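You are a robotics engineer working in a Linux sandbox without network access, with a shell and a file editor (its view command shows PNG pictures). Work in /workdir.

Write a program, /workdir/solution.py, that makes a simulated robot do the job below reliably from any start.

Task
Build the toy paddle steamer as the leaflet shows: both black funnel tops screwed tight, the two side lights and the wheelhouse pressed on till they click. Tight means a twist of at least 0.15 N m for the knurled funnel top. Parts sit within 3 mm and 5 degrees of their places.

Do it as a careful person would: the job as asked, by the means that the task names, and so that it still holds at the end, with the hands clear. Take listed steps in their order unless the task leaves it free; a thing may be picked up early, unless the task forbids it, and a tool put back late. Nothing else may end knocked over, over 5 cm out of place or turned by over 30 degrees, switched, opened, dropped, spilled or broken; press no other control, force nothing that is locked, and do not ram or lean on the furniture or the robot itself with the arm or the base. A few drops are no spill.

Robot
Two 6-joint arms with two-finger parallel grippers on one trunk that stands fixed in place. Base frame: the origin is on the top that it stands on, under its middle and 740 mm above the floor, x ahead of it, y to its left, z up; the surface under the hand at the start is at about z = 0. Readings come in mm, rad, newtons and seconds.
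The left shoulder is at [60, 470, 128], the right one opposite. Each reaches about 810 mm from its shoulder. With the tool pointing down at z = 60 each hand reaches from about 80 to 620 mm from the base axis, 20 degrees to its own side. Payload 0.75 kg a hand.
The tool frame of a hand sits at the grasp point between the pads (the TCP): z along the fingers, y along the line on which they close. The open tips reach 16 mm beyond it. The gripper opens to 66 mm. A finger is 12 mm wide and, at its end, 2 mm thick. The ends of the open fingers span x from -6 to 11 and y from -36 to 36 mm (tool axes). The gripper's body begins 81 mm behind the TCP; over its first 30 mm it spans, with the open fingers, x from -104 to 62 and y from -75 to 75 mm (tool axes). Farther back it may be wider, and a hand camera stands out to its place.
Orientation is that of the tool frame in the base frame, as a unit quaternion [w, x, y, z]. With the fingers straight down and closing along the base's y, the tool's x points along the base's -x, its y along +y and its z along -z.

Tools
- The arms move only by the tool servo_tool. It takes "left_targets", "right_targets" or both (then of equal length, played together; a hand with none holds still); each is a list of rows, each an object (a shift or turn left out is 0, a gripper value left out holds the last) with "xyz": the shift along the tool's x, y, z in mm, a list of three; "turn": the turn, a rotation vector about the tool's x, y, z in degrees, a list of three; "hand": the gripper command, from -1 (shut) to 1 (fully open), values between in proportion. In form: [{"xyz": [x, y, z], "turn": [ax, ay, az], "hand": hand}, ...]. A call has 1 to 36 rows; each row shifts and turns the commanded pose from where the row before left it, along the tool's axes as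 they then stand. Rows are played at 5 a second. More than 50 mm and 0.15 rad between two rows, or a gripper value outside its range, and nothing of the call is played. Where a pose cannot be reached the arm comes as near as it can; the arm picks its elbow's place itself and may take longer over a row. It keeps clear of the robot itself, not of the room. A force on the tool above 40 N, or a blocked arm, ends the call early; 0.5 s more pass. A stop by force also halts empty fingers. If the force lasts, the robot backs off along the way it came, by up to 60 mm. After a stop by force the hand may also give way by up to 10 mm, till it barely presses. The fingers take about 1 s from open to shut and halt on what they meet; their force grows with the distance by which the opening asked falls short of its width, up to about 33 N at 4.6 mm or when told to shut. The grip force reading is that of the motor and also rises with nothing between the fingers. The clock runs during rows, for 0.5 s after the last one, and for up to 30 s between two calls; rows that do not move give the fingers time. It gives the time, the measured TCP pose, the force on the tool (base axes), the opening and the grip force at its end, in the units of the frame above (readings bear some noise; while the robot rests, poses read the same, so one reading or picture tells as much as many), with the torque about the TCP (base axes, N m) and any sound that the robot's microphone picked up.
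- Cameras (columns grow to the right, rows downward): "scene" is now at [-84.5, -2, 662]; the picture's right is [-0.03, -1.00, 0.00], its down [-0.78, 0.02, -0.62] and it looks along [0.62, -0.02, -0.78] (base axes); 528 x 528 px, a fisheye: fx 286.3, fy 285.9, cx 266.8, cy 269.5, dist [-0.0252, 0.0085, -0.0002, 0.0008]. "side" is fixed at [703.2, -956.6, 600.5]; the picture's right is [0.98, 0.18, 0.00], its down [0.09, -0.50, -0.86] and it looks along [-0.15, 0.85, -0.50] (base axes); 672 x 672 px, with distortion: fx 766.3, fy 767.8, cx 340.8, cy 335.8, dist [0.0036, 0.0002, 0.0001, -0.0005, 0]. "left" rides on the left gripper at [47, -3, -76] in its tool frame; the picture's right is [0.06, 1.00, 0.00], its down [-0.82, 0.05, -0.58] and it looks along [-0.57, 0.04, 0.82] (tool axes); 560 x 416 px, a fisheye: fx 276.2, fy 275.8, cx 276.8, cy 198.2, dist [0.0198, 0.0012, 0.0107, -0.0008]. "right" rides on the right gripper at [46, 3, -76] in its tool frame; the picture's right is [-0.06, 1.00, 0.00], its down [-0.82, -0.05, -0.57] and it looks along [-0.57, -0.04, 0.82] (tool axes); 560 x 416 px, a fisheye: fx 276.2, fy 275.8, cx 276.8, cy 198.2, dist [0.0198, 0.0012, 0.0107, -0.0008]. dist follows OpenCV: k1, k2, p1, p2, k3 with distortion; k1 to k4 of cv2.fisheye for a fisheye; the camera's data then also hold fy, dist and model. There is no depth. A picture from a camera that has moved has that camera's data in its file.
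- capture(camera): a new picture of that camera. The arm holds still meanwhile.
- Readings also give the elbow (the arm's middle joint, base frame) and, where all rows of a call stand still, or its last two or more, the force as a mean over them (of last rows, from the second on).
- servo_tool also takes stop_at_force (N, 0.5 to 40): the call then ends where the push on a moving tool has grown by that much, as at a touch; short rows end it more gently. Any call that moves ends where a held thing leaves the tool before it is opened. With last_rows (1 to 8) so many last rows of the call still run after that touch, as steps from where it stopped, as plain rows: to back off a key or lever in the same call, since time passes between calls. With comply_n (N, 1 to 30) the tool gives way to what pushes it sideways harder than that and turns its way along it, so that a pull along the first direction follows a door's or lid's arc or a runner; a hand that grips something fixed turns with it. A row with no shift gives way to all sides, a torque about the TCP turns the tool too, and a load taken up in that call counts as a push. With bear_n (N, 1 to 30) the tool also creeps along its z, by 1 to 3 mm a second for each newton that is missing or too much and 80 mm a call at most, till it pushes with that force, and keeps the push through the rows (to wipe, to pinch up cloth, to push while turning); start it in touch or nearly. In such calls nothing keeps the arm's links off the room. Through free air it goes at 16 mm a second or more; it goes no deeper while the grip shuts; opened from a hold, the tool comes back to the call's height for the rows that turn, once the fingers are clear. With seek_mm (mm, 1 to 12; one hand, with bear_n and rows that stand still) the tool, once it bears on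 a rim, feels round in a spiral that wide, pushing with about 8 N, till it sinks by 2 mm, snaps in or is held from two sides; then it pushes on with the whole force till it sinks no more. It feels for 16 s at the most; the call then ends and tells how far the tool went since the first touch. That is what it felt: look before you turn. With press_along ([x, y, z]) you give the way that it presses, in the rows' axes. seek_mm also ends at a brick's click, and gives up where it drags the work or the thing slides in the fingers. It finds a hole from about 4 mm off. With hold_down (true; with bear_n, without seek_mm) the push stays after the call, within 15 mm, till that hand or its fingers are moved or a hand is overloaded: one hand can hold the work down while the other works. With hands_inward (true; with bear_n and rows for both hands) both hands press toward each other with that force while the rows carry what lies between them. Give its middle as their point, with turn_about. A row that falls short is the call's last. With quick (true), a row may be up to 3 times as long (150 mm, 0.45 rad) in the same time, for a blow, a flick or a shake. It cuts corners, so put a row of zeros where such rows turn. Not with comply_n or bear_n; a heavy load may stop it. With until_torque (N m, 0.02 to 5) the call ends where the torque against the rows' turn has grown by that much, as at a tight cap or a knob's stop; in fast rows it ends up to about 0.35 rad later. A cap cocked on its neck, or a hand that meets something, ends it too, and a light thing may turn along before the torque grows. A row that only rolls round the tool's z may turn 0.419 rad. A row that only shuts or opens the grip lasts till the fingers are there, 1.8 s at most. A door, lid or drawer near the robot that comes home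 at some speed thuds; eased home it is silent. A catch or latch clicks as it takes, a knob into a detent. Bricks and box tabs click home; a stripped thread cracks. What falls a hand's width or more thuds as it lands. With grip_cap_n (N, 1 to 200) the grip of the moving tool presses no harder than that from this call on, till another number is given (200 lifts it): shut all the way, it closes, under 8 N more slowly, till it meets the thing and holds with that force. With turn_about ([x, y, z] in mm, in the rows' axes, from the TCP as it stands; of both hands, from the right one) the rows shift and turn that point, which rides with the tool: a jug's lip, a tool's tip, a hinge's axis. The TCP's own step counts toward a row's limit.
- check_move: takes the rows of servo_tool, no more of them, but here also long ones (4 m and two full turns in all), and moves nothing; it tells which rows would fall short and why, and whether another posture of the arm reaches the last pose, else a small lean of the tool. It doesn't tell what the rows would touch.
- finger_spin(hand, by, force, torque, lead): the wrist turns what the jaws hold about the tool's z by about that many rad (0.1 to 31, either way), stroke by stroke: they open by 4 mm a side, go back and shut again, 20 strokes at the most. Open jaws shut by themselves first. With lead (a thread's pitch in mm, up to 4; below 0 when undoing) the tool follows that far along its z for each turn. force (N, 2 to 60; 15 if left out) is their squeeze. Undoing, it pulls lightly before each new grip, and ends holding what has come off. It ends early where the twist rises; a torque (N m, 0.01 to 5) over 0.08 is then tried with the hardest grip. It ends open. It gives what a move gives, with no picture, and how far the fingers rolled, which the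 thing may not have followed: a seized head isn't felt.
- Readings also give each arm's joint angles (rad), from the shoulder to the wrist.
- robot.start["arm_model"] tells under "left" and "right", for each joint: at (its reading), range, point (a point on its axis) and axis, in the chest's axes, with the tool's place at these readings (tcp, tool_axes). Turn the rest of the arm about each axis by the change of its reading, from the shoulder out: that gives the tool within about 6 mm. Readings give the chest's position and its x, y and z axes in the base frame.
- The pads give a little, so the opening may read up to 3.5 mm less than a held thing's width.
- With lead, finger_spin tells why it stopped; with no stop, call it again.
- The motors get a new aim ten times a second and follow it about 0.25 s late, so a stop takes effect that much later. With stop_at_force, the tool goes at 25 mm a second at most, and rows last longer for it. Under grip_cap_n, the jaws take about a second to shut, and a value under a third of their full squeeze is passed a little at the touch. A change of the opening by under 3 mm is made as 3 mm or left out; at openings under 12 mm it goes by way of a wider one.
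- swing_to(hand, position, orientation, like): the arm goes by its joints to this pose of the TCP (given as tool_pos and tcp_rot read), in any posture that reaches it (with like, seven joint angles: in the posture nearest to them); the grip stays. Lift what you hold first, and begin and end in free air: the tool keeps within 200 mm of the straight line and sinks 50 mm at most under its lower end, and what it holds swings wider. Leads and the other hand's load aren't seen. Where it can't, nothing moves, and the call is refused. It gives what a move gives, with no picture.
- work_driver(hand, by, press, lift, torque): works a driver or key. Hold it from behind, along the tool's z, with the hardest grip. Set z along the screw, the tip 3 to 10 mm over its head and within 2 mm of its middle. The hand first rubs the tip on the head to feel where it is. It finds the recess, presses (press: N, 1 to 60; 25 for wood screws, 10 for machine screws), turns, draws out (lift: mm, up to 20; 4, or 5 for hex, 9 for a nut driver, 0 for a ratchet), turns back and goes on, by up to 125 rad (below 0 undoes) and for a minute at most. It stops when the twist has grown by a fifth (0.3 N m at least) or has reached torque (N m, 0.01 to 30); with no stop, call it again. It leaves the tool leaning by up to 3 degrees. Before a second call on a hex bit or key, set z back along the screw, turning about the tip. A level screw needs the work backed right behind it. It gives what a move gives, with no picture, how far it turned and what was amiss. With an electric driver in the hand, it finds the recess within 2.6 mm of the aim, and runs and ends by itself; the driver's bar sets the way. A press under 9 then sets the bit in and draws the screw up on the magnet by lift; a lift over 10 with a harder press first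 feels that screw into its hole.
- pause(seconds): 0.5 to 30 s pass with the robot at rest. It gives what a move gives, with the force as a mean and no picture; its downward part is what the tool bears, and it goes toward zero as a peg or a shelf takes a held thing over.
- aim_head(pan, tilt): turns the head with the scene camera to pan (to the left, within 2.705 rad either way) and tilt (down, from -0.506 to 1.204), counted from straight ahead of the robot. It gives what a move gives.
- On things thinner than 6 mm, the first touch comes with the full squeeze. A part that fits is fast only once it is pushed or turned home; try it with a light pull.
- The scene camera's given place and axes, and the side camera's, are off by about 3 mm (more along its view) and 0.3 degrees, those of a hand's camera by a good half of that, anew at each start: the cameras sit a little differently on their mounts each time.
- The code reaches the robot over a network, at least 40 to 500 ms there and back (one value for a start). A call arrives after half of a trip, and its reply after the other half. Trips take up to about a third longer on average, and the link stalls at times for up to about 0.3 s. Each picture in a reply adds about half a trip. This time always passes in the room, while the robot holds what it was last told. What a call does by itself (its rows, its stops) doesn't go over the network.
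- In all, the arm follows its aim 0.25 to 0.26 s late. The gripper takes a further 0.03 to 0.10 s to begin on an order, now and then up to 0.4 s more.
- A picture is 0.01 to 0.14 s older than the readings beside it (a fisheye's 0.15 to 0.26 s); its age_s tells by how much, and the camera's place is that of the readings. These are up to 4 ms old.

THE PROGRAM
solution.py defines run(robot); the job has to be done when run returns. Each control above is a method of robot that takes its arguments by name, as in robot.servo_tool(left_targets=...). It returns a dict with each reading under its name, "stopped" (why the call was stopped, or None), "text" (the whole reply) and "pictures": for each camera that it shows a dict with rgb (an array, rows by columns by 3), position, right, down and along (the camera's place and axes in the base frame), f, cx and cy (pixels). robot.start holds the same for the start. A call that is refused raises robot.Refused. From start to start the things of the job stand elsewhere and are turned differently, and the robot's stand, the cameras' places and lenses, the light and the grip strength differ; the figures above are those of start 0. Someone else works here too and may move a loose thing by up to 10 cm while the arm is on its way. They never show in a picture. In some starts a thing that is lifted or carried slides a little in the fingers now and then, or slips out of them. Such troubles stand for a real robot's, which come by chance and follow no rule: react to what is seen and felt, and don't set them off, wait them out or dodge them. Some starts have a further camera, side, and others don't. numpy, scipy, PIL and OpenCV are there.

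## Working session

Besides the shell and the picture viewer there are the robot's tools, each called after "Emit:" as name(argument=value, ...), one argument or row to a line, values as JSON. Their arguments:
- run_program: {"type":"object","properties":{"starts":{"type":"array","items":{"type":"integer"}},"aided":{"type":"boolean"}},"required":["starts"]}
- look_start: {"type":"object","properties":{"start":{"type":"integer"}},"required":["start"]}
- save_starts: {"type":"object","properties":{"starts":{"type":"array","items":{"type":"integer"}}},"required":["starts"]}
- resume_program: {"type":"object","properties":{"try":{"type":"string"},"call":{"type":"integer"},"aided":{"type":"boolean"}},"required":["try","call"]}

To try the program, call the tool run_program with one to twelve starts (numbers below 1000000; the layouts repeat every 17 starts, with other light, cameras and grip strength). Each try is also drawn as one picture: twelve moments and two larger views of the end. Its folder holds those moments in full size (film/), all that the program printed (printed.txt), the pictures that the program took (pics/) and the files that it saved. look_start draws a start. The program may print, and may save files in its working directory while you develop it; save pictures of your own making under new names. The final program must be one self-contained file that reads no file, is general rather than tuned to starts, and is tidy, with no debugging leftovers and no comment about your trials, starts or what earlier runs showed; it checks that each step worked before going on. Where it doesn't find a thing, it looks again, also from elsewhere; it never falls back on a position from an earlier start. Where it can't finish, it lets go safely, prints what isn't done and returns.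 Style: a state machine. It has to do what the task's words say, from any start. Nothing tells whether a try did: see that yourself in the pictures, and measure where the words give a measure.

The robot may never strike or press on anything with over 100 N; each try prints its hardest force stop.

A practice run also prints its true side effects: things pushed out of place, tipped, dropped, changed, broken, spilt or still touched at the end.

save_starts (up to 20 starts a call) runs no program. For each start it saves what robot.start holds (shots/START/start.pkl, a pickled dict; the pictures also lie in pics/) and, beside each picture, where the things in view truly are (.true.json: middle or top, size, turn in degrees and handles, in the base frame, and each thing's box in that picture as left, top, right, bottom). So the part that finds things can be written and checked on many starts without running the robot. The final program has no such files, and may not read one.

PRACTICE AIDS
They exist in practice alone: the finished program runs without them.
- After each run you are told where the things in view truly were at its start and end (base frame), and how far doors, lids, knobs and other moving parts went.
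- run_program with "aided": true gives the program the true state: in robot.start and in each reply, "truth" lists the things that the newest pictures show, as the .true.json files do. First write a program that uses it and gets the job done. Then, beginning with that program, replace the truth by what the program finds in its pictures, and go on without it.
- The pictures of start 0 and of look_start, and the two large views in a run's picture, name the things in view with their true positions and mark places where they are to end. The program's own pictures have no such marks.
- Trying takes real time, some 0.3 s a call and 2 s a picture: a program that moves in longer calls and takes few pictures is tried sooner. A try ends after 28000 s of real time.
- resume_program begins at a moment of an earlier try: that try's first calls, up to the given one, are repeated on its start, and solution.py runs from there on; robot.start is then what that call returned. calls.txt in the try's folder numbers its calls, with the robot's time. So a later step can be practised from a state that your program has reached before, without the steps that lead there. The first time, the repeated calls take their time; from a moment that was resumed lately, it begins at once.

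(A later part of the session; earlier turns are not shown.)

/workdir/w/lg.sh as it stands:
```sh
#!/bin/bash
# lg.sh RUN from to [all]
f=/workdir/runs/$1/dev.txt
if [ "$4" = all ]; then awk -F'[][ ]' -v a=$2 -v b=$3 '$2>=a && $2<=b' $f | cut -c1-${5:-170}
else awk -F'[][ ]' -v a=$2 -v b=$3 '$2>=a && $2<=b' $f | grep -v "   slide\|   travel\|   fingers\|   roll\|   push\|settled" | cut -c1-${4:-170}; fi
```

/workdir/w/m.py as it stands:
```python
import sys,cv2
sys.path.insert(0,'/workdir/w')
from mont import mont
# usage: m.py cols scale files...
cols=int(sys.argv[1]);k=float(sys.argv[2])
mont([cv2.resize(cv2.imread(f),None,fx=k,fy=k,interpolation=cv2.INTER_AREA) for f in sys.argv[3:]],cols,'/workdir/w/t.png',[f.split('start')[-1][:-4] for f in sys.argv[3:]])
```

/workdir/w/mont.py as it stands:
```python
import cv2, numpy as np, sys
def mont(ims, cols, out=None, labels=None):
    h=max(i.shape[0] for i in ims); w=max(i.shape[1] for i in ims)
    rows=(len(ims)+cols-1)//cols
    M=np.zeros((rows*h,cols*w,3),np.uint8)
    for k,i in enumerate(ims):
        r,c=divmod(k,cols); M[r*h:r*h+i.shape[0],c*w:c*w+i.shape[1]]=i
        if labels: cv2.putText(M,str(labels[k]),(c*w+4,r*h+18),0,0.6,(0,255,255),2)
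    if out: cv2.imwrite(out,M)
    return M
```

```bash
cd /workdir; cat src/g_arm.py src/k_harbour.py
```

```text
# ---------------------------------------------------------------------------
# The arms: kinematics, bulk, and what is known of their errors
# ---------------------------------------------------------------------------

UPPER_ARM, FOREARM, HAND = np.array([59.5, 0, 300]), 300.0, 199.8
LOWEST = np.array([-2.2, -1.7, 0.45, -2.9, 0.3, -2.9])
HIGHEST = np.array([2.2, 1.17, 2.9, 2.9, 2.08, 2.9])
STIFFNESS = np.array([43, 265, 227, 10.4, 90, 10.4]) * 1000
WANDER = sigmas(0.5, 0.0018)
FULL_OPENING = 66.0
TIP = np.array([PAD_MIDDLE, 0, 16])


def chain(q):
    """The frames of the six joints and of the tool, from the shoulder."""
    frames, T = [], np.eye(4)
    links = [(0, 0, 0), (0, 0, 0), UPPER_ARM, (0, 0, FOREARM), (0, 0, 0), (0, 0, 0)]
    for joint, (axis, link) in enumerate(zip((2, 1, 1, 2, 1, 2), links)):
        T = T @ pose(link) @ turn(axis, q[..., joint])
        frames.append(T)
    return frames + [T @ pose((0, 0, HAND))]


def wrist_reach(q):
    """How far the wrist is in front of the arm's upright axis."""
    return (UPPER_ARM[0] * np.cos(q[..., 1]) + UPPER_ARM[2] * np.sin(q[..., 1])
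            + FOREARM * np.sin(q[..., 1] + q[..., 2]))


def joint_twists(frames):
    """Each joint's motion as a twist about the origin, one column for each."""
    axes = np.array([T[:3, axis] for T, axis in zip(frames, (2, 1, 1, 2, 1, 2))])
    return np.hstack([np.cross([T[:3, 3] for T in frames[:6]], axes), axes]).T


def solve(T):
    """Joint angles for tool poses given from the shoulder; the elbow is straight where they are too far."""
    wrist = T[..., :3, 3] - HAND * T[..., :3, 2]
    upper, crook = norm(UPPER_ARM), np.arctan2(UPPER_ARM[0], UPPER_ARM[2])
    bend = np.arccos(np.clip(((wrist ** 2).sum(-1) - upper ** 2 - FOREARM ** 2) / (2 * upper * FOREARM), -1, 1))
    swivel = heading(wrist)
    shoulder = (np.arctan2(np.hypot(wrist[..., 0], wrist[..., 1]), wrist[..., 2]) - crook
                - np.arctan2(FOREARM * np.sin(bend), upper + FOREARM * np.cos(bend)))
    M = turn(1, -shoulder - bend - crook) @ turn(2, -swivel) @ T
    return np.stack([swivel, shoulder, bend + crook, np.arctan2(M[..., 1, 2], M[..., 0, 2]),
                     np.arccos(np.clip(M[..., 2, 2], -1, 1)), np.arctan2(M[..., 2, 1], -M[..., 2, 0])], -1)


# A finger's sections: (z, least x, most x, inner y, outer y), with y counted from the opening.
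FINGER = np.array([(16, -1.6, 8.6, 0, 0.1), (-14, -12.7, 14.2, 3.1, 14.5), (-40, -22.3, 19.1, 5.7, 27),
                   (-46, -27.5, 27, 6.6, 28.5), (-81, -22, 25, 8, 28.5)])
HAND_BOXES = [((-25, 22), (-75, 75), (-108, -81)), ((-38, 18), (-30, 30), (-170, -87)),
              ((-22, 22), (-32, 32), (-222, -170)), ((-114, -61), (-23, 23), (-139, -93)),
              ((-65, -35), (-12, 12), (-135, -112)), ((42, 62), (-10, 10), (-94, -74)),
              ((20, 50), (-10, 10), (-110, -88))]


def finger_blocks(side, opening, tip_paint, margin):
    corners = [[(x, side * (y + opening / 2), row[0]) for x in row[1:3] for y in row[3:]] for row in FINGER]
    return [Block(corners[0] + corners[1], tip_paint, margin=margin, spacing=1),
            Block(corners[1] + corners[2], UNSEEN, margin=margin, spacing=20),
            Block(corners[2] + corners[3] + corners[4], UNSEEN, margin=2 * margin, spacing=20)]


def hand_balls():
    """Balls (x, y, z, radius, side) that cover the hand; a side of +1 or -1 moves with that finger."""
    balls = []
    for z in (15.4, 11, 5, -2, -10, -19, -29, -40, -52, -68):
        low, high, inner, outer = (np.interp(-z, -FINGER[:, 0], FINGER[:, k]) for k in range(1, 5))
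        radius = max(1, (outer - inner) / 2)
        for x in np.linspace(low + radius, high - radius, 2 if z > 6 else 3):
            balls += [(x, side * (inner + radius), z - max(0, z + radius - 16), radius, side) for side in (-1, 1)]
    for spans in HAND_BOXES:
        half = min(14, *((high - low) / 2 for low, high in spans))
        steps = [np.linspace(low + half, high - half, int((high - low) / (1.7 * half) + 0.3)) for low, high in spans]
        balls += [(*centre, 1.2 * half, 0) for centre in zip(*grid(*steps))]
    return np.array(balls)


BALLS = hand_balls()
PALM = Shape(*(box(*spans, UNSEEN, spacing=30) for spans in HAND_BOXES))
FINGERS = {side: Shape(*finger_blocks(side, 0, UNSEEN, 0.6)) for side in (-1, 1)}
OPEN_FINGERS = Shape(*finger_blocks(-1, FULL_OPENING, BLACK, 0), *finger_blocks(1, FULL_OPENING, BLACK, 0))
LINK = Shape(rod(36, -30, 320, UNSEEN, spacing=30))
UPPER_BALLS = np.array([(0, 0, z, 24) for z in range(80, 241, 32)] + [(5, 0, 290, 50), (55, 0, 300, 55)], float)
FORE_BALLS = np.array([(0, 0, z, 36) for z in (60, 100, 140, 180, 220, 260, 300)], float)
LINK_RADII = np.r_[UPPER_BALLS[:, 3], FORE_BALLS[:, 3]] + 8


def hand_centres(opening):
    """The balls' centres in the tool's frame, for one opening or for many."""
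    return BALLS[:, :3] + np.multiply.outer(opening, np.outer(BALLS[:, 4], [0, 0.5, 0]))


class Joints(Frame):
    """The tool's pose from the shoulder: joint angles as read, plus unknown offsets."""

    def __init__(self, belief, base):
        super().__init__(belief, base, sigma=np.array([0.025, 0.025, 0.03, 0.05, 0.05, 0.05]))
        self.read, self.offset = np.zeros(6), np.zeros(6)

    def own_slope(self, above):
        return joint_twists([above @ T for T in chain(self.read + self.offset)])

    def nudge(self, change):
        self.offset = self.offset + change
        self.local = chain(self.read + self.offset)[6]


class Arm:
    """Where an arm, its tool and its camera truly are; angles are counted as the motors read them."""

    def __init__(self, belief, name, start):
        self.name, self.side = name, 1 if name == "left" else -1
        self.shoulder = pose((60, 470 * self.side, 128))
        self.base = Frame(belief, None, self.shoulder, sigmas(5, 0.01))
        self.joints = Joints(belief, self.base)
        self.tool = Frame(belief, self.joints, sigma=WANDER)
        mount = inverse(self.read_pose(start)) @ camera_pose(start["pictures"][name])
        self.camera = Frame(belief, self.tool, mount, sigmas(2, 0.005))
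        self.mount = mount
        self.held, self.calibrated = None, False
        self.note(start)

    def read_pose(self, reply):
        w, x, y, z = reply[self.name + "_tcp_rot"]
        return pose(reply[self.name + "_tool_pos"], Rotation.from_quat([x, y, z, w]).as_matrix())

    def note(self, reply):
        self.width, self.readings = reply[self.name + "_width"], reply[self.name + "_joint angles"]
        self.note_pose(self.read_pose(reply))

    def note_pose(self, read_pose):
        """Takes a new reading; what the arm's model misses is forgotten as the posture changes."""
        q = solve(inverse(self.shoulder) @ read_pose)
        kept = np.exp(-(norm(q - self.joints.read) / 0.5) ** 1.3)
        self.joints.read = q
        self.joints.nudge(0)
        tool, cov = self.tool, self.tool.belief.cov
        tool.local = nudged(np.eye(4), kept * difference(tool.local, np.eye(4)))
        cov[tool.span] *= kept
        cov[:, tool.span] *= kept
        tool.loosen(WANDER * np.sqrt(1 - kept ** 2))

    @property
    def q(self):
        return self.joints.read

    def angles(self, T):
        """The readings at which the tool truly has these poses."""
        return solve(inverse(self.base.local) @ T @ inverse(self.tool.local)) - self.joints.offset

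    def frames(self, q):
        """The true frames of the upper arm, the forearm and the tool at these readings."""
        frames = chain(q + self.joints.offset)
        return [self.base.local @ T for T in (frames[1], frames[2], frames[6] @ self.tool.local)]

    def link_centres(self, q):
        upper, fore, _ = self.frames(q)
        return np.concatenate([apply(upper, UPPER_BALLS[:, :3]), apply(fore, FORE_BALLS[:, :3])], -2)

    def leeway(self, q):
        """How far these postures are from the nearest end of a joint, or from a straight elbow."""
        return np.minimum(np.minimum(q - LOWEST, HIGHEST - q).min(-1), q[..., 2] + self.joints.offset[2] - 0.4)

    def placed(self):
        upper, fore, tool = self.frames(self.q)
        return [(LINK, upper), (LINK, fore), (PALM, tool)] + [
            (shape, tool @ pose((0, side * self.width / 2, 0))) for side, shape in FINGERS.items()]


# ---------------------------------------------------------------------------
# Where the hull should lie for the arms to work on it, and how to move it there
# ---------------------------------------------------------------------------

STATION_SPACING = np.array([12, 12, rad(6)])
TOWING_ERROR, LEAST_ROOM = 6.0, 4.0

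# The hull is carried just off the table, or at a higher cost over the trays; with each
# height go the levels at which its way has to be free.
LOW, HIGH = 16.0, 60.0
MOVING_COSTS = {LOW: 2.5, HIGH: 8.0}
LEVELS = {LOW: (3, 16, 30), HIGH: (56, 72, 90, 130, 180)}


def footprint():
    """Points that cover the hull from above."""
    half = np.array([(-153, 0), (-153, 24), (-143, 42), (-88, 50), (80, 50), (117, 43), (140, 33), (165, 16), (175, 0)])
    side = np.vstack([np.linspace(a, b, 2 + int(norm(b - a) / 14)) for a, b in zip(half, half[1:])])
    points = np.vstack([np.multiply(mirrored(side), scale) for scale in ((1, 1), (0.92, 0.6), (0.9, 0.2))])
    return np.pad(np.unique(points, axis=0), ((0, 0), (0, 1)))


FOOTPRINT = footprint()
ARM_FOOT = Shape(rod(115, -128, 60, UNSEEN, spacing=30))
EASEL_BACK = Shape(Block([(x, y, z) for x, z in ((0, 0), (188, 0), (44, 260)) for y in (-210, 210)], UNSEEN, spacing=30))


class Harbour:
    """The free space round the hull."""

    def __init__(self, world):
        self.world = world
        self.now = station(world.hull.pose())
        self.others = world.placed(*world.family(world.hull))
        xs, ys = np.arange(0.0, 900, 3), np.arange(-750.0, 751, 3)
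        placed = self.others + [(EASEL_BACK, world.things["easel"].pose())] + [(ARM_FOOT, arm.shoulder) for arm in world.arms]
        self.free = {height: gaps(placed, np.stack(grid(xs, ys, levels), -1), 0).reshape(len(xs), len(ys), -1).min(2)
                     for height, levels in LEVELS.items()}

    def room(self, stations, height=LOW):
        free, rooms = self.free[height], []
        for part in np.array_split(stations, 1 + len(stations) // 5000):
            cells = np.rint((apply(station_poses(part), FOOTPRINT)[..., :2] + (0, 750)) / 3).astype(int)
            cells = np.clip(cells, 0, np.subtract(free.shape, 1))
            rooms.append(free[cells[..., 0], cells[..., 1]].min(-1))
        return np.concatenate(rooms)

    def hindrance(self, arm, points, leans, margins, sweep):
        """How much the furniture is in the way of an arm that reaches for each point, and of its hand's sweep."""
        _, first, back = np.unique(points[:, :2] // 20 @ (1000, 1), return_index=True, return_inverse=True)
        points, leans = points[first], leans[first]
        tools = pose(points) @ turn(2, heading(points - arm.shoulder[:3, 3])) @ turn(1, -leans) @ DOWN
        centres = np.concatenate([arm.link_centres(arm.angles(tools)), backed(tools, 110)[:, None, :3, 3]], 1)
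        furniture = [thing.placed() for thing in self.world.known() if thing.kind in FURNITURE]
        gap = gaps(furniture, centres, np.r_[LINK_RADII, sweep]).min(1)
        return np.clip(4 - (gap[back] - margins) / 3, 0, 14)

    def step_costs(self, stations, step):
        """About how hard a step is with the hull at each station, by how far the hand would have to lean."""
        world, thing, screwed = self.world, self.world.things[step.part], step.fastening == SCREWED
        pinch = (thing.kind.grips[thing.kind.dislikes.argmin()] @ pose((PAD_MIDDLE, 0, 13)))[:3, 3]
        seated = apply(inverse(world.hull.pose()) @ world.seat(step), pinch)
        points = apply(station_poses(stations), seated[None])[:, 0]
        wrist_height = seated[2] + max(step.slide + 12, HULL.hover) + 85
        upright_reach = np.sqrt(588 ** 2 - wrist_height ** 2) - 15 * screwed
        costs, margins = [], TOWING_ERROR * (stations != self.now).any(1)
        for arm in world.arms:
            out = points - arm.shoulder[:3, 3]
            reach = np.hypot(out[:, 0], out[:, 1])
            beyond = np.maximum(reach + margins - upright_reach, 0)
            share = np.abs(np.cos(heading(out) - stations[:, 2])) if thing.kind.large else 1
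            cost = (beyond / {SCREWED: 5, PRESSED: 60}.get(step.fastening, 10 + 85 * share)) ** 2
            cost += (np.maximum(290 - reach, 0) / 70) ** 2
            cost += self.hindrance(arm, points + 13 * UP, np.minimum(beyond / HAND, 1), margins, 125 if screwed else 80)
            foreign = thing.found and thing.pose()[1, 3] * arm.side < 0
            costs.append(cost + foreign * RESTAGING_COST * (10 if thing.kind is MAST else 2))
        return np.min(costs, 0)

    def costs(self, stations, steps):
        """The steps of the present stage count in full, the next one most."""
        stage = HULL_STEPS if steps[0] in HULL_STEPS else TOPSIDE_STEPS
        costs = [self.step_costs(stations, step) for step in steps]
        return 0.3 * costs[0] + sum(np.minimum(cost, 14) if step in stage else 0.15 * np.minimum(cost, 6)
                                    for step, cost in zip(steps, costs))

    def plan(self, planner, steps):
        """A grip on the hull and the poses to take it through, if a station is much better for the steps."""
        present = self.costs(self.now[None], steps)[0]
        courses = [self.course(steps, height) for height, cost in MOVING_COSTS.items() if cost < present]
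        for cost, course, height in sorted(courses, key=lambda option: option[0]):
            carry, course = self.towing(planner, course, height) if cost < present else (None, None)
            if carry:
                return carry, raised(station_poses(course), LOW if self.room(course[2:]).min() > LEAST_ROOM else height)
        return None, None

    def course(self, steps, height):
        """The cost of the best station that the hull can get to at a height, the stations on its way, and the height."""
        spans = [np.arange(round((low - at) / spacing), round((high - at) / spacing) + 1) for at, spacing, low, high
                 in zip(self.now, STATION_SPACING, (min(250, self.now[0]), min(-360, self.now[1])),
                        (max(620, self.now[0]), max(360, self.now[1])))]
        cells = np.stack(grid(*spans, np.arange(60)), -1)
        stations = self.now + cells * STATION_SPACING
        room, berths = self.room(stations, height), self.room(stations)
        away = np.linalg.norm(np.c_[cells[:, :2], (cells[:, 2] + 30) % 60 - 30], axis=1)
        start = away.argmin()
        passable = room > np.minimum(LEAST_ROOM, room[start] - 1 + 2 * away)
        numbers = np.where(passable, np.arange(len(cells)), -1).reshape(len(spans[0]), len(spans[1]), 60)
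        numbers = np.pad(numbers, ((1, 1), (1, 1), (0, 0)), constant_values=-1)
        toll = 1 + tightness(room) + (berths < LEAST_ROOM)
        edges = []
        for move in np.stack(grid(*[(-1, 0, 1)] * 3), -1)[:13]:
            others = np.roll(numbers, move, (0, 1, 2))
            a, b = (v[(numbers >= 0) & (others >= 0)] for v in (numbers, others))
            edges.append((norm(move * STATION_SPACING * (1, 1, 450)) * (toll[a] + toll[b]) / 2, a, b))
        lengths, a, b = map(np.concatenate, zip(*edges))
        graph = coo_matrix((lengths, (a, b)), shape=(len(cells), len(cells)))
        ways, before = dijkstra(graph, directed=False, indices=start, return_predecessors=True)
        ends = np.flatnonzero((ways < np.inf) & (away >= 2) & (berths > LEAST_ROOM))
        if not ends.size:
            return np.inf, None, height
        costs = self.costs(stations[ends], steps) + ways[ends] / 500 + tightness(berths[ends]) / 3
        route = [ends[costs.argmin()]]
        while route[-1] != start:
            route.append(before[route[-1]])
        course = stations[route[::-1]]
        course[:, 2] = np.unwrap(course[:, 2])
        for _ in range(6):
            smooth = (course[:-2] + 2 * course[1:-1] + course[2:]) / 4
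            better = self.room(smooth, height) >= np.minimum(self.room(course[1:-1], height), 12)
            course[1:-1][better] = smooth[better]
        return costs.min() + MOVING_COSTS[height], course, height

    def towing(self, planner, course, height):
        """The grip that can follow the course farthest, and the part of the course that it follows."""
        hull, best = self.world.hull, (BRUSHING_COST, None, None)
        left = np.arange(len(course))[::-1, None]
        berths = (self.room(course) > LEAST_ROOM) & (np.arange(len(course)) >= 2)
        for arm in self.world.arms:
            costs = planner.grip_costs(arm, hull, hull.pose(), SPARE_TO_TAKE, max(25, height))[0]
            able = np.flatnonzero(costs < BRUSHING_COST)
            tools, widths = station_poses(course)[:, None] @ HULL.grips[able], HULL.widths[able]
            along = planner.rate(arm, [raised(tools, height)], widths, SPARE_TO_LEAVE, self.others)
            leaving = planner.rate(arm, [tools, backed(tools, HULL.hover)], widths, SPARE_TO_LEAVE, self.others)
            totals = np.maximum(np.maximum.accumulate(along), leaving) + 7 * left / len(course) + 2 * (left > 0)
            totals[~berths] = np.inf
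            onward = np.full(len(costs), np.inf)
            onward[able] = totals.min(0)
            carry = Carry(arm, hull, costs[None], onward)
            if carry.cost < best[0]:
                best = carry.cost, carry, course[:1 + totals[:, (costs + onward)[able].argmin()].argmin()]
        return best[1:]


def tightness(room):
    return (np.maximum(16 - room, 0) / 4) ** 2
```

```bash
cd /workdir/w; grep -n "^\[[0-9]* [0-9]*\] [A-Z]" ../runs/026_start47/dev.txt | cut -c1-120 | sed -n 1,40p
```

```text
1:[0 0] SURVEY boiler try 0.0 h -20.4 [0. 0. 0.]
26:[35 97] CHOOSE boiler try 0.0 h -2.7 [473.1 -29.5 -98.7]
30:[35 97] TOW boiler try 1.0 h -2.7 [473.1 -29.5 -98.7]
50:[52 144] CHOOSE boiler try 0.0 h -2.8 [ 520.3 -136.6  159.7]
51:[52 144] INSPECT boiler try 1.0 h -2.8 [ 520.3 -136.6  159.7]
55:[55 155] TAKE boiler try 1.0 h -16.6 [ 520.  -136.4  159.7]
68:[68 180] INSERT boiler try 1.0 h 7.6 [ 520.2 -136.3  159.8]
81:[83 210] RELEASE boiler try 1.0 h -0.6 [ 520.2 -136.2  159.9]
84:[85 214] VERIFY boiler try 1.0 h 0.0 [ 520.2 -136.2  159.9]
87:[87 215] CHOOSE paddle wheel try 0.0 h -1.9 [ 520.4 -136.   159.8]
88:[87 215] INSPECT paddle wheel try 1.0 h -1.9 [ 520.4 -136.   159.8]
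92:[90 230] TAKE paddle wheel try 1.0 h -1.9 [ 520.4 -136.   159.8]
102:[99 259] INSERT paddle wheel try 1.0 h 24.1 [ 520.5 -135.8  159.8]
117:[116 287] RELEASE paddle wheel try 1.0 h 0.2 [ 520.4 -135.8  159.8]
120:[118 290] VERIFY paddle wheel try 1.0 h 0.0 [ 520.4 -135.8  159.8]
123:[120 292] CHOOSE green light try 0.0 h -21.5 [ 519.2 -135.8  159.6]
124:[120 292] INSPECT green light try 1.0 h -21.5 [ 519.2 -135.8  159.6]
129:[124 305] TAKE green light try 1.0 h -21.6 [ 519.1 -135.8  159.6]
139:[133 330] SET_DOWN green light try 1.0 h 3.2 [ 519.2 -135.9  159.6]
148:[142 349] CHOOSE green light try 1.0 h -25.7 [ 519.7 -135.4  159.6]
149:[142 349] INSPECT green light try 2.0 h -25.7 [ 519.7 -135.4  159.6]
153:[145 360] TAKE green light try 2.0 h -25.7 [ 519.9 -135.6  159.6]
164:[155 388] INSERT green light try 2.0 h -3.9 [ 519.7 -135.3  159.6]
182:[171 424] PRESS green light try 2.0 h 5.2 [ 519.8 -135.5  159.6]
190:[177 433] RELEASE green light try 2.0 h -0.2 [ 519.8 -135.5  159.6]
193:[179 436] VERIFY green light try 2.0 h 0.0 [ 519.8 -135.5  159.6]
195:[181 438] CHOOSE red light try 0.0 h -21.9 [ 518.9 -136.6  160.4]
198:[181 438] TOW red light try 1.0 h -21.9 [ 518.9 -136.6  160.4]
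218:[198 482] CHOOSE red light try 0.0 h -21.6 [ 497.1 -100.3   70.8]
219:[198 482] INSPECT red light try 1.0 h -21.6 [ 497.1 -100.3   70.8]
224:[202 497] TAKE red light try 1.0 h -21.6 [ 497.2 -100.3   70.7]
227:[205 512] SETBACK the thing is not where it was
228:[205 512] RECOVER red light try 1.0 h -21.3 [ 497.2 -100.3   70.7]
229:[205 512] CHOOSE red light try 1.0 h -21.3 [ 497.2 -100.3   70.7]
230:[205 512] INSPECT red light try 2.0 h -21.3 [ 497.2 -100.3   70.7]
234:[208 524] TAKE red light try 2.0 h -21.3 [ 497.2 -100.3   70.7]
237:[211 539] SETBACK the thing is not where it was
238:[211 539] RECOVER red light try 2.0 h -21.2 [ 497.2 -100.2   70.7]
239:[211 539] CHOOSE red light try 2.0 h -21.2 [ 497.2 -100.2   70.7]
240:[211 539] INSPECT red light try 3.0 h -21.2 [ 497.2 -100.2   70.7]
```

```bash
cd /workdir/w; ./lg.sh 026_start47 198 270 all 230
```

```text
[198 482]   look v036 right hull:0.70 boiler:0.56 paddlew:0.77 cabin:0.82 foretop:0.95 captain:0.66 greenli:0.71 afttop:0.96 smalltr:0.55 bigtray:0.75
[198 482] CHOOSE red light try 0.0 h -21.6 [ 497.1 -100.3   70.8]
[198 482] INSPECT red light try 1.0 h -21.6 [ 497.1 -100.3   70.8]
[199 492]     travel r 14 at [ 365. -467.  242.] q [  0 -20 174   0 159   0] off [2.5 0.1 4.8] bias [ 1  2 -8 -2  2  1]
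[200 495]     travel l 9 at [553. 197. 138.] q [-51  54 112   0 117  -4] off [-4.4 -0.5  1. ] bias [ 1  1  1  1 -4  0]
[202 497]   look v037 left hull:0.68 sailor:0.67 captain:0.77 liferin:0.73 redligh:0.80 foretop:0.77 smalltr:0.61
[202 497]   plan red light left cost 12.7 lean 18 griptilt 80 w 16.0 at [592. 183.  24.] stop (array([410.,   0.,   0.]), array([0., 0., 1.])) 8.4s
[202 497] TAKE red light try 1.0 h -21.6 [ 497.2 -100.3   70.7]
[203 510]     travel l 15 at [582. 192.  68.] q [ -46   71  105  -13  109 -170] off [-0.7 -1.1  1.4] bias [ 3  2  0 -1 -3  0]
[205 512]   look v038 left foretop:0.88 redligh:0.83 captain:0.60 sailor:0.71 liferin:0.77 aftfunn:0.55 smalltr:0.57
[205 512] SETBACK the thing is not where it was
[205 512] RECOVER red light try 1.0 h -21.3 [ 497.2 -100.3   70.7]
[205 512] CHOOSE red light try 1.0 h -21.3 [ 497.2 -100.3   70.7]
[205 512] INSPECT red light try 2.0 h -21.3 [ 497.2 -100.3   70.7]
[206 523]     travel l 19 at [589. 297. 132.] q [-24  59 106 -23 129  82] off [ 1.   1.4 -5.1] bias [ 2 -1  1 -2 -3  3]
[208 524]   look v039 left forefun:0.70 aftfunn:0.63 afttop:0.94 sailor:0.60 liferin:0.80 foretop:0.83 redligh:0.85 captain:0.77 cabin:0.70 smalltr:0.45 bigtray:0.77
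[208 524]   plan red light left cost 10.6 lean 50 griptilt 40 w 16.0 at [609. 266.  22.] stop None 8.5s
[208 524] TAKE red light try 2.0 h -21.3 [ 497.2 -100.3   70.7]
[209 538]     travel l 13 at [619. 300.  52.] q [ -4 115  47 -85 170 172] off [0.3 1.  0.6] bias [ 3  1 -1 -5 -2  3]
[211 539]   look v040 left mast:0.06! sailor:0.58 wheelho:0.60 forefun:0.74 hull:0.42 liferin:0.61 afttop:0.94 captain:0.55 foretop:0.92 boiler:0.31! cabin:0.69 roof:0.43! smalltr:0.56 bigtray:0.61
[211 539] SETBACK the thing is not where it was
[211 539] RECOVER red light try 2.0 h -21.2 [ 497.2 -100.2   70.7]
[211 539] CHOOSE red light try 2.0 h -21.2 [ 497.2 -100.2   70.7]
[211 539] INSPECT red light try 3.0 h -21.2 [ 497.2 -100.2   70.7]
[212 550]     travel l 20 at [515. 296. 153.] q [-37  10 183  -1  58  -3] off [0.9 0.1 1.9] bias [ 2  0  2 -3 -6  1]
[214 552]   look v041 left hull:0.81 foretop:0.86 afttop:0.96 sailor:0.70 captain:0.73 redligh:0.86 liferin:0.78 greenli:0.85 smalltr:0.55
[214 552]   plan red light left cost 10.7 lean 50 griptilt 40 w 16.0 at [609. 266.  22.] stop None 8.6s
[214 552] TAKE red light try 3.0 h -21.1 [ 497.  -100.2   70.7]
[215 566]     travel l 20 at [619. 300.  50.] q [ -4 116  46 -85 170 171] off [ 0.7  0.5 -1. ] bias [ 2  1  0 -6 -4  2]
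[217 568]   look v042 left mast:0.11! sailor:0.59 wheelho:0.61 forefun:0.68 hull:0.43 liferin:0.58 afttop:0.94 captain:0.51 foretop:0.87 boiler:0.24! cabin:0.70 roof:0.46 smalltr:0.62 bigtray:0.59
[217 568] SETBACK the thing is not where it was
[217 568] RECOVER red light try 3.0 h -21.1 [ 497.  -100.2   70.7]
[217 568] CHOOSE red light try 3.0 h -21.1 [ 497.  -100.2   70.7]
[217 568] INSPECT red light try 4.0 h -21.1 [ 497.  -100.2   70.7]
[218 577]     travel l 9 at [595. 352. 103.] q [  4  64 123 -83 128 168] off [ 1.6  0.8 -2.1] bias [ 1 -1  3 -4 -4 -1]
[220 578]   look v043 left mast:0.56 hull:0.62 wheelho:0.62 forefun:0.67 sailor:0.72 aftfunn:0.64 afttop:0.90 liferin:0.64 captain:0.68 foretop:0.80 redligh:0.89 cabin:0.50 roof:0.47 smalltr:0.50 bigtray:0.64
[220 578]   plan red light left cost 12.1 lean 50 griptilt 40 w 16.0 at [609. 266.  22.] stop None 9.8s
[220 578] TAKE red light try 4.0 h -21.1 [ 496.9 -100.2   70.7]
[221 592]     travel l 9 at [619. 304.  51.] q [ -4 115  49 -85 169 172] off [ 1.1  4.7 -0.1] bias [-1  1 -2 -6 -2 -1]
[223 594]   look v044 left mast:0.11! sailor:0.61 wheelho:0.62 forefun:0.53 hull:0.44 liferin:0.58 afttop:0.93 captain:0.54 foretop:0.87 boiler:0.29! cabin:0.72 roof:0.52 smalltr:0.57 bigtray:0.58
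[223 594] SETBACK the thing is not where it was
[223 594] RECOVER red light try 4.0 h -21.1 [ 496.9 -100.2   70.7]
[223 594] CHOOSE red light try 4.0 h -21.1 [ 496.9 -100.2   70.7]
[223 594] INSPECT red light try 5.0 h -21.1 [ 496.9 -100.2   70.7]
[224 608]     travel l 34 at [534. 199. 109.] q [ -78   62  124   81  127 -175] off [-1.1 -1.8  3.7] bias [-1  4 -2 -1 -2  0]
[226 610]   look v045 left mast:0.68 afttop:0.88 wheelho:0.71 forefun:0.73 captain:0.67 sailor:0.71 liferin:0.72 redligh:0.86 smalltr:0.47
[226 610]   plan red light left cost 13.5 lean 50 griptilt 40 w 16.0 at [609. 266.  22.] stop None 10.0s
[226 610] TAKE red light try 5.0 h -21.1 [ 496.9 -100.2   70.7]
[227 629]     travel l 34 at [617. 300.  48.] q [ -4 115  48 -85 170 173] off [-1.8  0.6 -3.6] bias [-1  4 -4 -4 -2 -2]
[229 631]   look v046 left mast:0.06! sailor:0.58 wheelho:0.61 forefun:0.78 hull:0.40 liferin:0.55 afttop:0.93 captain:0.51 foretop:0.88 boiler:0.26! cabin:0.80 roof:0.56 smalltr:0.55 bigtray:0.67
[229 631] SETBACK the thing is not where it was
[229 631] RECOVER red light try 5.0 h -21.1 [ 496.9 -100.2   70.7]
[229 631] CHOOSE red light try 5.0 h -21.1 [ 496.9 -100.2   70.7]
[229 631] INSPECT red light try 6.0 h -21.1 [ 496.9 -100.2   70.7]
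[230 642]     travel l 20 at [583. 268. 175.] q [-37  68  72  -1 158  -3] off [-0.  -1.  -6.5] bias [-1  2 -6 -1 -1 -4]
[232 644]   look v047 left hull:0.72 foretop:0.79 liferin:0.69 redligh:0.89 captain:0.68 sailor:0.55 greenli:0.84 smalltr:0.57
[232 644]   plan red light left cost 15.2 lean 50 griptilt 40 w 16.0 at [609. 266.  22.] stop None 7.5s
[232 644] TAKE red light try 6.0 h -21.1 [ 496.9 -100.2   70.7]
[233 657]     travel l 20 at [618. 299.  51.] q [ -5 115  47 -85 170 172] off [-0.4 -0.7  0.2] bias [ 0  4 -9 -4  1 -4]
[235 659]   look v048 left mast:0.10! sailor:0.60 wheelho:0.59 forefun:0.71 hull:0.44 liferin:0.71 afttop:0.93 captain:0.57 foretop:0.87 boiler:0.28! cabin:0.70 roof:0.52 smalltr:0.61 bigtray:0.59
[235 659] SETBACK the thing is not where it was
[235 659] RECOVER red light try 6.0 h -21.1 [ 496.9 -100.2   70.7]
[235 659] CHOOSE red light try 6.0 h -21.1 [ 496.9 -100.2   70.7]
[235 659] INSPECT red light try 7.0 h -21.1 [ 496.9 -100.2   70.7]
[236 670]     travel l 26 at [566. 224. 173.] q [ -56   73   67   28  163 -123] off [ 0.1 -1.6 -1.8] bias [-1  3 -7 -1  0 -4]
[238 672]   look v049 left mast:0.52 wheelho:0.73 afttop:0.96 liferin:0.83 sailor:0.71 redligh:0.82 smalltr:0.45
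[238 672]   plan red light left cost 14.8 lean 50 griptilt 40 w 16.0 at [609. 266.  22.] stop None 9.4s
[238 672] TAKE red light try 7.0 h -21.1 [ 496.9 -100.2   70.7]
[239 689]     travel l 26 at [618. 301.  52.] q [ -4 113  51 -85 168 174] off [-0.5  0.8  0.8] bias [ -1   8 -16  -2   4  -9]
[241 690]   look v050 left mast:0.06! sailor:0.59 wheelho:0.60 forefun:0.73 hull:0.43 liferin:0.60 afttop:0.93 captain:0.55 foretop:0.93 boiler:0.34! cabin:0.77 roof:0.57 smalltr:0.56 bigtray:0.56
[241 690] SETBACK the thing is not where it was
[241 690] RECOVER red light try 7.0 h -21.0 [ 496.9 -100.2   70.7]
[241 690] CHOOSE red light try 7.0 h -21.0 [ 496.9 -100.2   70.7]
[241 690] INSPECT red light try 8.0 h -21.0 [ 496.9 -100.2   70.7]
[242 698]     travel l 8 at [598. 337. 164.] q [ -8  63  91 -47 148 131] off [ 2.6  0.7 -0.6] bias [ -2   5 -12   0   3  -8]
[244 700]   look v051 left mast:0.52 hull:0.64 forefun:0.66 wheelho:0.71 aftfunn:0.61 afttop:0.95 sailor:0.65 liferin:0.80 foretop:0.90 captain:0.72 boiler:0.47! redligh:0.89 deck:0.62 cabin:0.59 roof:0.76 smalltr:0.56 bigtray:0.6
[244 700]   plan red light left cost 13.7 lean 50 griptilt 40 w 16.0 at [609. 266.  22.] stop None 9.0s
[244 700] TAKE red light try 8.0 h -21.0 [ 496.9 -100.2   70.7]
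[245 713]     travel l 8 at [617. 296.  52.] q [ -5 114  49 -84 169 172] off [-1.1 -2.6  0.4] bias [  0   9 -17  -4   6  -8]
[247 714]   look v052 left mast:0.01! sailor:0.58 wheelho:0.62 forefun:0.68 hull:0.45 liferin:0.57 afttop:0.94 captain:0.58 foretop:0.93 boiler:0.37! cabin:0.72 roof:0.56 smalltr:0.61 bigtray:0.57
[247 714] SETBACK the thing is not where it was
[247 714] RECOVER red light try 8.0 h -21.0 [ 496.9 -100.2   70.7]
[247 714] CHOOSE red light try 8.0 h -21.0 [ 496.9 -100.2   70.7]
[247 714] INSPECT red light try 9.0 h -21.0 [ 496.9 -100.2   70.7]
[248 723]     travel l 14 at [521. 339. 137.] q [-11  11 196 -88  56 121] off [4.6 0.1 4. ] bias [ -1   7 -11  -5   3  -5]
[250 725]   look v053 left hull:0.65 aftfunn:0.63 afttop:0.93 forefun:0.57 sailor:0.75 mast:0.44 paddlew:0.54 foretop:0.86 boiler:0.38! captain:0.72 wheelho:0.96 liferin:0.76 redligh:0.87 smalltr:0.59
[250 725]   plan red light left cost 15.6 lean 50 griptilt 40 w 16.0 at [609. 266.  22.] stop None 8.8s
[250 725] TAKE red light try 9.0 h -21.0 [ 496.9 -100.2   70.7]
[251 739]     travel l 13 at [617. 296.  52.] q [ -5 114  49 -85 169 173] off [-0.9 -3.4  0.8] bias [  1  10 -15  -6   5  -7]
[253 740]   look v054 left mast:0.05! sailor:0.56 wheelho:0.61 forefun:0.69 hull:0.45 liferin:0.56 afttop:0.92 captain:0.53 foretop:0.89 boiler:0.32! cabin:0.77 roof:0.52 smalltr:0.58 bigtray:0.56
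[253 740] SETBACK the thing is not where it was
[253 740] RECOVER red light try 9.0 h -20.9 [ 496.9 -100.2   70.7]
[253 740] CHOOSE red light try 9.0 h -20.9 [ 496.9 -100.2   70.7]
[253 740] INSPECT red light try 10.0 h -20.9 [ 496.9 -100.2   70.7]
[254 754]     travel l 31 at [495. 219. 137.] q [ -78   31  167   87   96 -162] off [ 2.5 -1.3  3.9] bias [ 0  9 -9 -3  3 -3]
[256 755]   look v055 left mast:0.55 wheelho:0.65 afttop:0.97 captain:0.72 sailor:0.65 liferin:0.66 redligh:0.79 smalltr:0.58
[256 755]   plan red light left cost 14.7 lean 50 griptilt 40 w 16.0 at [609. 266.  22.] stop None 9.1s
[256 755] TAKE red light try 10.0 h -20.9 [ 496.9 -100.2   70.7]
[257 773]     travel l 32 at [615. 300.  49.] q [ -4 115  49 -85 170 173] off [-2.8  0.2 -2.6] bias [  1  11 -14  -5   3  -5]
[259 774]   look v056 left mast:0.06! sailor:0.57 wheelho:0.62 forefun:0.74 hull:0.45 liferin:0.57 afttop:0.93 captain:0.52 foretop:0.89 boiler:0.46! cabin:0.74 roof:0.50 smalltr:0.57 bigtray:0.60
[259 774] SETBACK the thing is not where it was
[259 774] RECOVER red light try 10.0 h -20.9 [ 496.9 -100.2   70.7]
[259 774] CHOOSE red light try 10.0 h -20.9 [ 496.9 -100.2   70.7]
[259 774] FINISH red light try 10.0 h -20.9 [ 496.9 -100.2   70.7]
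[260 780]     travel l 19 at [362. 470. 241.] q [  0 -19 174  -1 159   0] off [ 2.9 -1.5  2.4] bias [  1   9 -10  -3   2  -5]
[260 780] END [('boiler', array([-0.4, -0.2, -0.4]), 0.1), ('paddle wheel', array([-0.1, -0.5,  0.1]), 179.9), ('green light', array([0.4, 0.1, 0.3]), 0.1)]
```

```bash
cd /workdir/w; python m.py 2 0.6 ../runs/026_start47/v039.jpg ../runs/026_start47/v040.jpg ../runs/026_start47/v037.jpg ../runs/026_start47/v038.jpg
```

```text
(no output)
```

View /workdir/w/t.png

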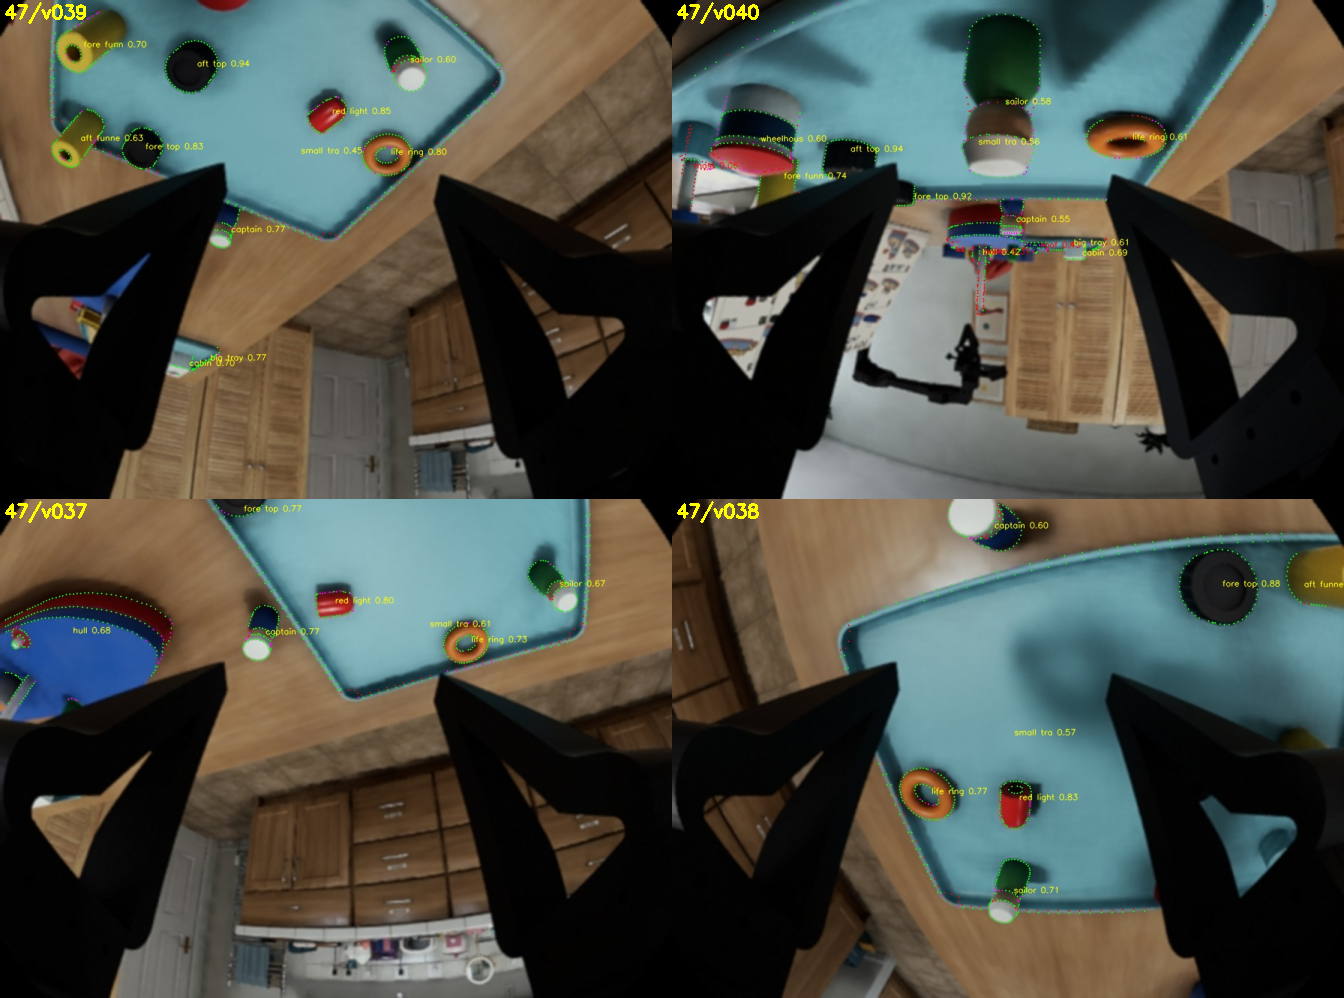

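```bash
cd /workdir/w; grep -n "green light" ../runs/026_start33/dev.txt | cut -c1-150 | head -40; cat ../runs/026_start33/printed.txt | head -30
```

```text
18:[26 55]   look v006 left hull:0.67 smalltr:0.57 captain:0.68 wheelho:0.74 redligh:0.78 aftfunn:0.65 greenli:0.88 sailor:0.58 afttop:0.93 +['aft fun
126:[123 211] CHOOSE green light try 0.0 h -21.5 [ 501.3 -216.   -31. ]
127:[123 211] INSPECT green light try 1.0 h -21.5 [ 501.3 -216.   -31. ]
131:[127 224]   plan green light left cost 10.8 lean 18 griptilt 80 w 16.0 at [609. 194.  24.] stop (array([430., -40.,   0.]), array([0., 0., 1.])) 1
132:[127 224] TAKE green light try 1.0 h -21.5 [ 501.3 -215.9  -31. ]
142:[139 249] SET_DOWN green light try 1.0 h -0.5 [ 501.2 -215.6  -30.9]
151:[149 265]   look v030 left greenli:0.01! -['green light']
152:[149 265] CHOOSE green light try 1.0 h -25.4 [ 501.2 -215.6  -30.9]
241:[277 474] FINISH green light try 2.0 h -25.4 [ 501.3 -215.8  -30.9]
Not done: green light, red light, deck, cabin, roof, aft funnel, fore funnel, aft top, fore top, wheelhouse, sailor, captain, life ring, mast
t 477 calls 278 pics 70 real 1089 left 14
```

```bash
cd /workdir/w; cat ../runs/026_start37/printed.txt | head; ./lg.sh 026_start37 30 100 all 200
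```

```text
setback 74 survey boiler out of reach
setback 98 take boiler out of reach
setback 100 inspect boiler out of reach
setback 105 take boiler out of reach
setback 107 inspect boiler out of reach
setback 112 take boiler out of reach
setback 118 take boiler out of reach
setback 123 take boiler out of reach
setback 125 inspect boiler out of reach
setback 129 take boiler out of reach
[31 91]   look v008 right hull:0.63 roof:0.78 paddlew:0.69 boiler:0.32! afttop:0.02! bigtray:0.55 smalltr:0.71
[32 99]     travel r 3 at [ 390. -374.  363.] q [ 22  -4 116  12 190 -79] off [-2.  -1.3 -2. ] bias [-2  7 -7  2  2 -2]
[34 100]   look v009 right hull:0.64 roof:0.59 paddlew:0.47 boiler:0.31! afttop:0.00! bigtray:0.60 smalltr:0.76 cabin:0.77 +['cabin']
[35 110]     travel r 10 at [ 339. -166.  347.] q [ 96  13 103 -27 178  93] off [-1.7 -0.2 -0.5] bias [-2  7 -8  0  2  1]
[37 111]   look v010 right hull:0.60 cabin:0.75 roof:0.63 paddlew:0.56 boiler:0.59 afttop:0.00! bigtray:0.54 smalltr:0.76
[38 119]     travel r 5 at [ 287. -324.  362.] q [ 68 -29 141 -14 188  91] off [0.8 1.8 2.1] bias [-3  6 -5  1  2 -2]
[40 120]   look v011 right hull:0.61 roof:0.68 cabin:0.77 paddlew:0.62 boiler:0.40! bigtray:0.42 smalltr:0.81
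[41 128]     travel r 6 at [ 361. -471.  239.] q [  0 -20 175   0 158   1] off [ 0.7 -1.7  2. ] bias [-2  7 -4  2  2 -4]
[42 132]     travel l 15 at [287. -56. 249.] q [-116   48   88    0  132    0] off [-3.3  0.4 -4.6] bias [-1  5  1  3 -3 -1]
[44 133]   look v012 left hull:0.72 cabin:0.75 roof:0.67 bigtray:0.67
[45 141]     travel l 15 at [365. 469. 235.] q [  0 -19 174   0 159   0] off [2.1 1.8 0.5] bias [-2  3  4  1 -4  0]
[46 144]     travel r 9 at [ 309. -478.  350.] q [ -26  -40  158   30  182 -110] off [-1.1 -0.9 -2.3] bias [-1  7 -6  2  2 -4]
[48 145]   look v013 right hull:0.58 roof:0.72 cabin:0.70 paddlew:0.46 boiler:0.44 bigtray:0.48 smalltr:0.71
[49 154]     travel r 13 at [ 260. -334.  260.] q [100 -50 200 -46 154 144] off [-0.7  0.7  1.5] bias [ 1  8 -4 -1  2  2]
[51 155]   look v014 right hull:0.63 roof:0.75 cabin:0.74 boiler:0.44 afttop:0.00! bigtray:0.48
[52 164]     travel r 13 at [ 312. -544.  278.] q [ -40  -36  177   14  166 -126] off [-2.  -0.9 -2. ] bias [ 1  9 -6  1  1  0]
[54 165]   look v015 right hull:0.57 roof:0.79 cabin:0.71 paddlew:0.53 boiler:0.33! bigtray:0.51 smalltr:0.55
[55 172]     travel r 4 at [ 416. -556.  358.] q [ -32    6  105   16  195 -118] off [-1.5 -0.5 -2.3] bias [  1  11 -12   2   4   1]
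[57 173]   look v016 right hull:0.55 roof:0.57 cabin:0.68 paddlew:0.50 boiler:0.36! bigtray:0.62 smalltr:0.62
[58 182]     travel r 13 at [ 152. -306.  273.] q [142 -55 195 -31 176 176] off [-0.1  1.7  3.3] bias [ 2 11 -8  0  3  5]
[60 183]   look v017 right hull:0.66 roof:0.75 cabin:0.73 paddlew:0.63 bigtray:0.57
[61 192]     travel r 21 at [  96. -654.  204.] q [-180  -18  204   38  192 -257] off [-1.5 -3.8  1. ] bias [ 1 10 -3  2  4  1]
[63 193]   look v018 right hull:0.38 roof:0.76 cabin:0.51 paddlew:0.28! boiler:0.41! bigtray:0.85 smalltr:0.51
[64 203]     travel r 32 at [ 266. -331.  201.] q [107 -12 199 -58 177 230] off [-2.3 -0.4 -2. ] bias [ 1 10 -5 -1  5  2]
[66 204]   look v019 right cabin:0.79 roof:0.73 bigtray:0.57 boiler:0.73
[67 215]     travel r 22 at [ 399. -578.  268.] q [ -48   -7  155   30  160 -138] off [-2.3 -0.3 -1.4] bias [ 0 11 -6  2  3  0]
[69 216]   look v020 right hull:0.53 roof:0.76 cabin:0.71 paddlew:0.45 afttop:0.11! bigtray:0.64 smalltr:0.45
[70 228]     travel r 26 at [  52. -267.  201.] q [208 -15 203 -47 187 248] off [ 0.  -0.8 -1.9] bias [ 2 10 -7  0  4  2]
[72 229]   look v021 right roof:0.67 cabin:0.59 boiler:0.53! bigtray:0.53
[73 237]    !! servo_tool None ["right hand out of reach, approached as far as the arm can: row 22 (row 22: the arm would meet the robot's body; short by 2.0 mm and 0.07 rad)"]
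[74 238]     fix_aim
[74 238] SETBACK out of reach
[74 238] RECOVER boiler try 0.0 h -6.9 [ 544.   -36.6 -168.8]
[74 238] CHOOSE boiler try 0.0 h -6.9 [ 544.   -36.6 -168.8]
[74 238]   course 16.0 (16, [array([ 544.,  -37., -169.]), array([ 364., -145., -115.])]) cost 3.6 now 13.5 2.6s
[74 238]   course 60.0 (16, [array([ 544.,  -37., -169.]), array([ 364., -145., -115.])]) cost 9.1 now 13.5 2.5s
[74 238]   towing hull right cost 1.4 lean 20 griptilt 20 w 9.1 at [517. -42.  61.] stop None (16, [array([ 544.,  -37., -169.]), array([ 364., -145., -115.])])
[74 238] TOW boiler try 1.0 h -6.9 [ 544.   -36.6 -168.8]
[75 252]     travel r 29 at [502. -49.  99.] q [ 81  74  91 -13 116  40] off [-0.8 -0.5 -3.6] bias [ 1  7 -5  1  1  1]
[77 253]   look v022 right hull:0.71 paddlew:0.41! bigtray:0.58
[78 258]     slide r by [  8.8   4.1 -21.5] off [-0.6  2.4 -2.1] ang 5 F [-8.7 -8.4  0.5]
[79 258]     settled 1.5 in 1 off [ 1.1  0.7 -3.3] ang 10
[80 260]     slide r by [  4.4   2.  -13.6] off [-0.3 -0.5 -3.4] ang 11 F [-12.5 -11.2  -0.9]
[81 261]     slide r by [0.3 0.5 3.4] off [ 0.2 -0.2 -2.2] ang 6 F [13.8 14.4 -1.3]
[81 261]     settled 0.9 in 1 off [ 0.2 -0.2 -2.2] ang 6
[82 262]     fingers 0.0 -> 8.3
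[83 264]     slide r by [-0. -0. 16.] off [-1.1 -1.7 -7.9] ang 15 F [-0.1  0.3 -8.9]
[84 264]     slide r by [1.2 1.8 7.7] off [ 0.7 -0.  -1.9] ang 5 F [ 7.   6.1 -5.4]
[84 264]     settled 2 in 1 off [ 0.7 -0.  -1.9] ang 5
[86 277]     travel r 54 at [ 352. -169.   74.] q [ 71  15 195  31  76 -87] off [-0.6  1.2 -1.2] bias [ -1 -12   3   2  -2  -4]
[86 277]     settled 2 in 0 off [-0.6  1.1 -1.1] ang 6
[87 278]     slide r by [ 0.6 -1.1 -8.9] off [ 0.8 -0.5  3.3] ang 10 F [0.8 2.6 1.5]
[87 278]     settled 2 in 1 off [ 0.8 -0.5  3.3] ang 10
[88 280]     slide r by [ -0.   -0.  -11.3] off [0.2 0.2 2.8] ang 5 F [-0.1  0.3  3.8] touch
[89 281]     fingers 17.8 -> 18.4
[90 283]     slide r by [ -3.  -15.4  42.2] off [-0.5 -0.1  2.8] ang 11 F [ 0.4  0.1 -5.7]
[92 284]   look v023 right hull:0.66 bigtray:0.80 smalltr:0.44
[92 284] CHOOSE boiler try 0.0 h -6.8 [ 365.8 -145.5 -114.5]
[92 284] INSPECT boiler try 1.0 h -6.8 [ 365.8 -145.5 -114.5]
[93 294]     travel r 35 at [ 151. -433.  163.] q [ 87 -51 239 -20 181 280] off [-0.4  1.5  1.2] bias [ 0  1  3  3 -1 -2]
[95 296]   look v024 right boiler:0.77
[95 296]   plan boiler right cost 5.3 lean 61 griptilt 30 w 28.0 at [ 100. -554.   22.] stop None 7.1s
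[95 296] TAKE boiler try 1.0 h -6.9 [ 365.8 -145.5 -114.5]
[97 314]    !! servo_tool None ["right hand out of reach, approached as far as the arm can: row 5 (row 5: the arm would meet the robot's body; short by 3.0 mm and 0.052 rad)"]
[98 315]     fix_aim
[98 315] SETBACK out of reach
[98 315] RECOVER boiler try 1.0 h -6.9 [ 365.8 -145.5 -114.5]
[98 315] CHOOSE boiler try 1.0 h -6.9 [ 365.8 -145.5 -114.5]
[98 315] INSPECT boiler try 2.0 h -6.9 [ 365.8 -145.5 -114.5]
[99 321]    !! servo_tool None ["right hand out of reach, approached as far as the arm can: row 20 (row 20: the arm would meet the robot's body; short by 2.0 mm and 0.105 rad)"]
[100 322]     fix_aim
[100 322] SETBACK out of reach
[100 322] RECOVER boiler try 2.0 h -6.9 [ 365.8 -145.5 -114.5]
[100 322] CHOOSE boiler try 2.0 h -6.9 [ 365.8 -145.5 -114.5]
[100 322] INSPECT boiler try 3.0 h -6.9 [ 365.8 -145.5 -114.5]
```

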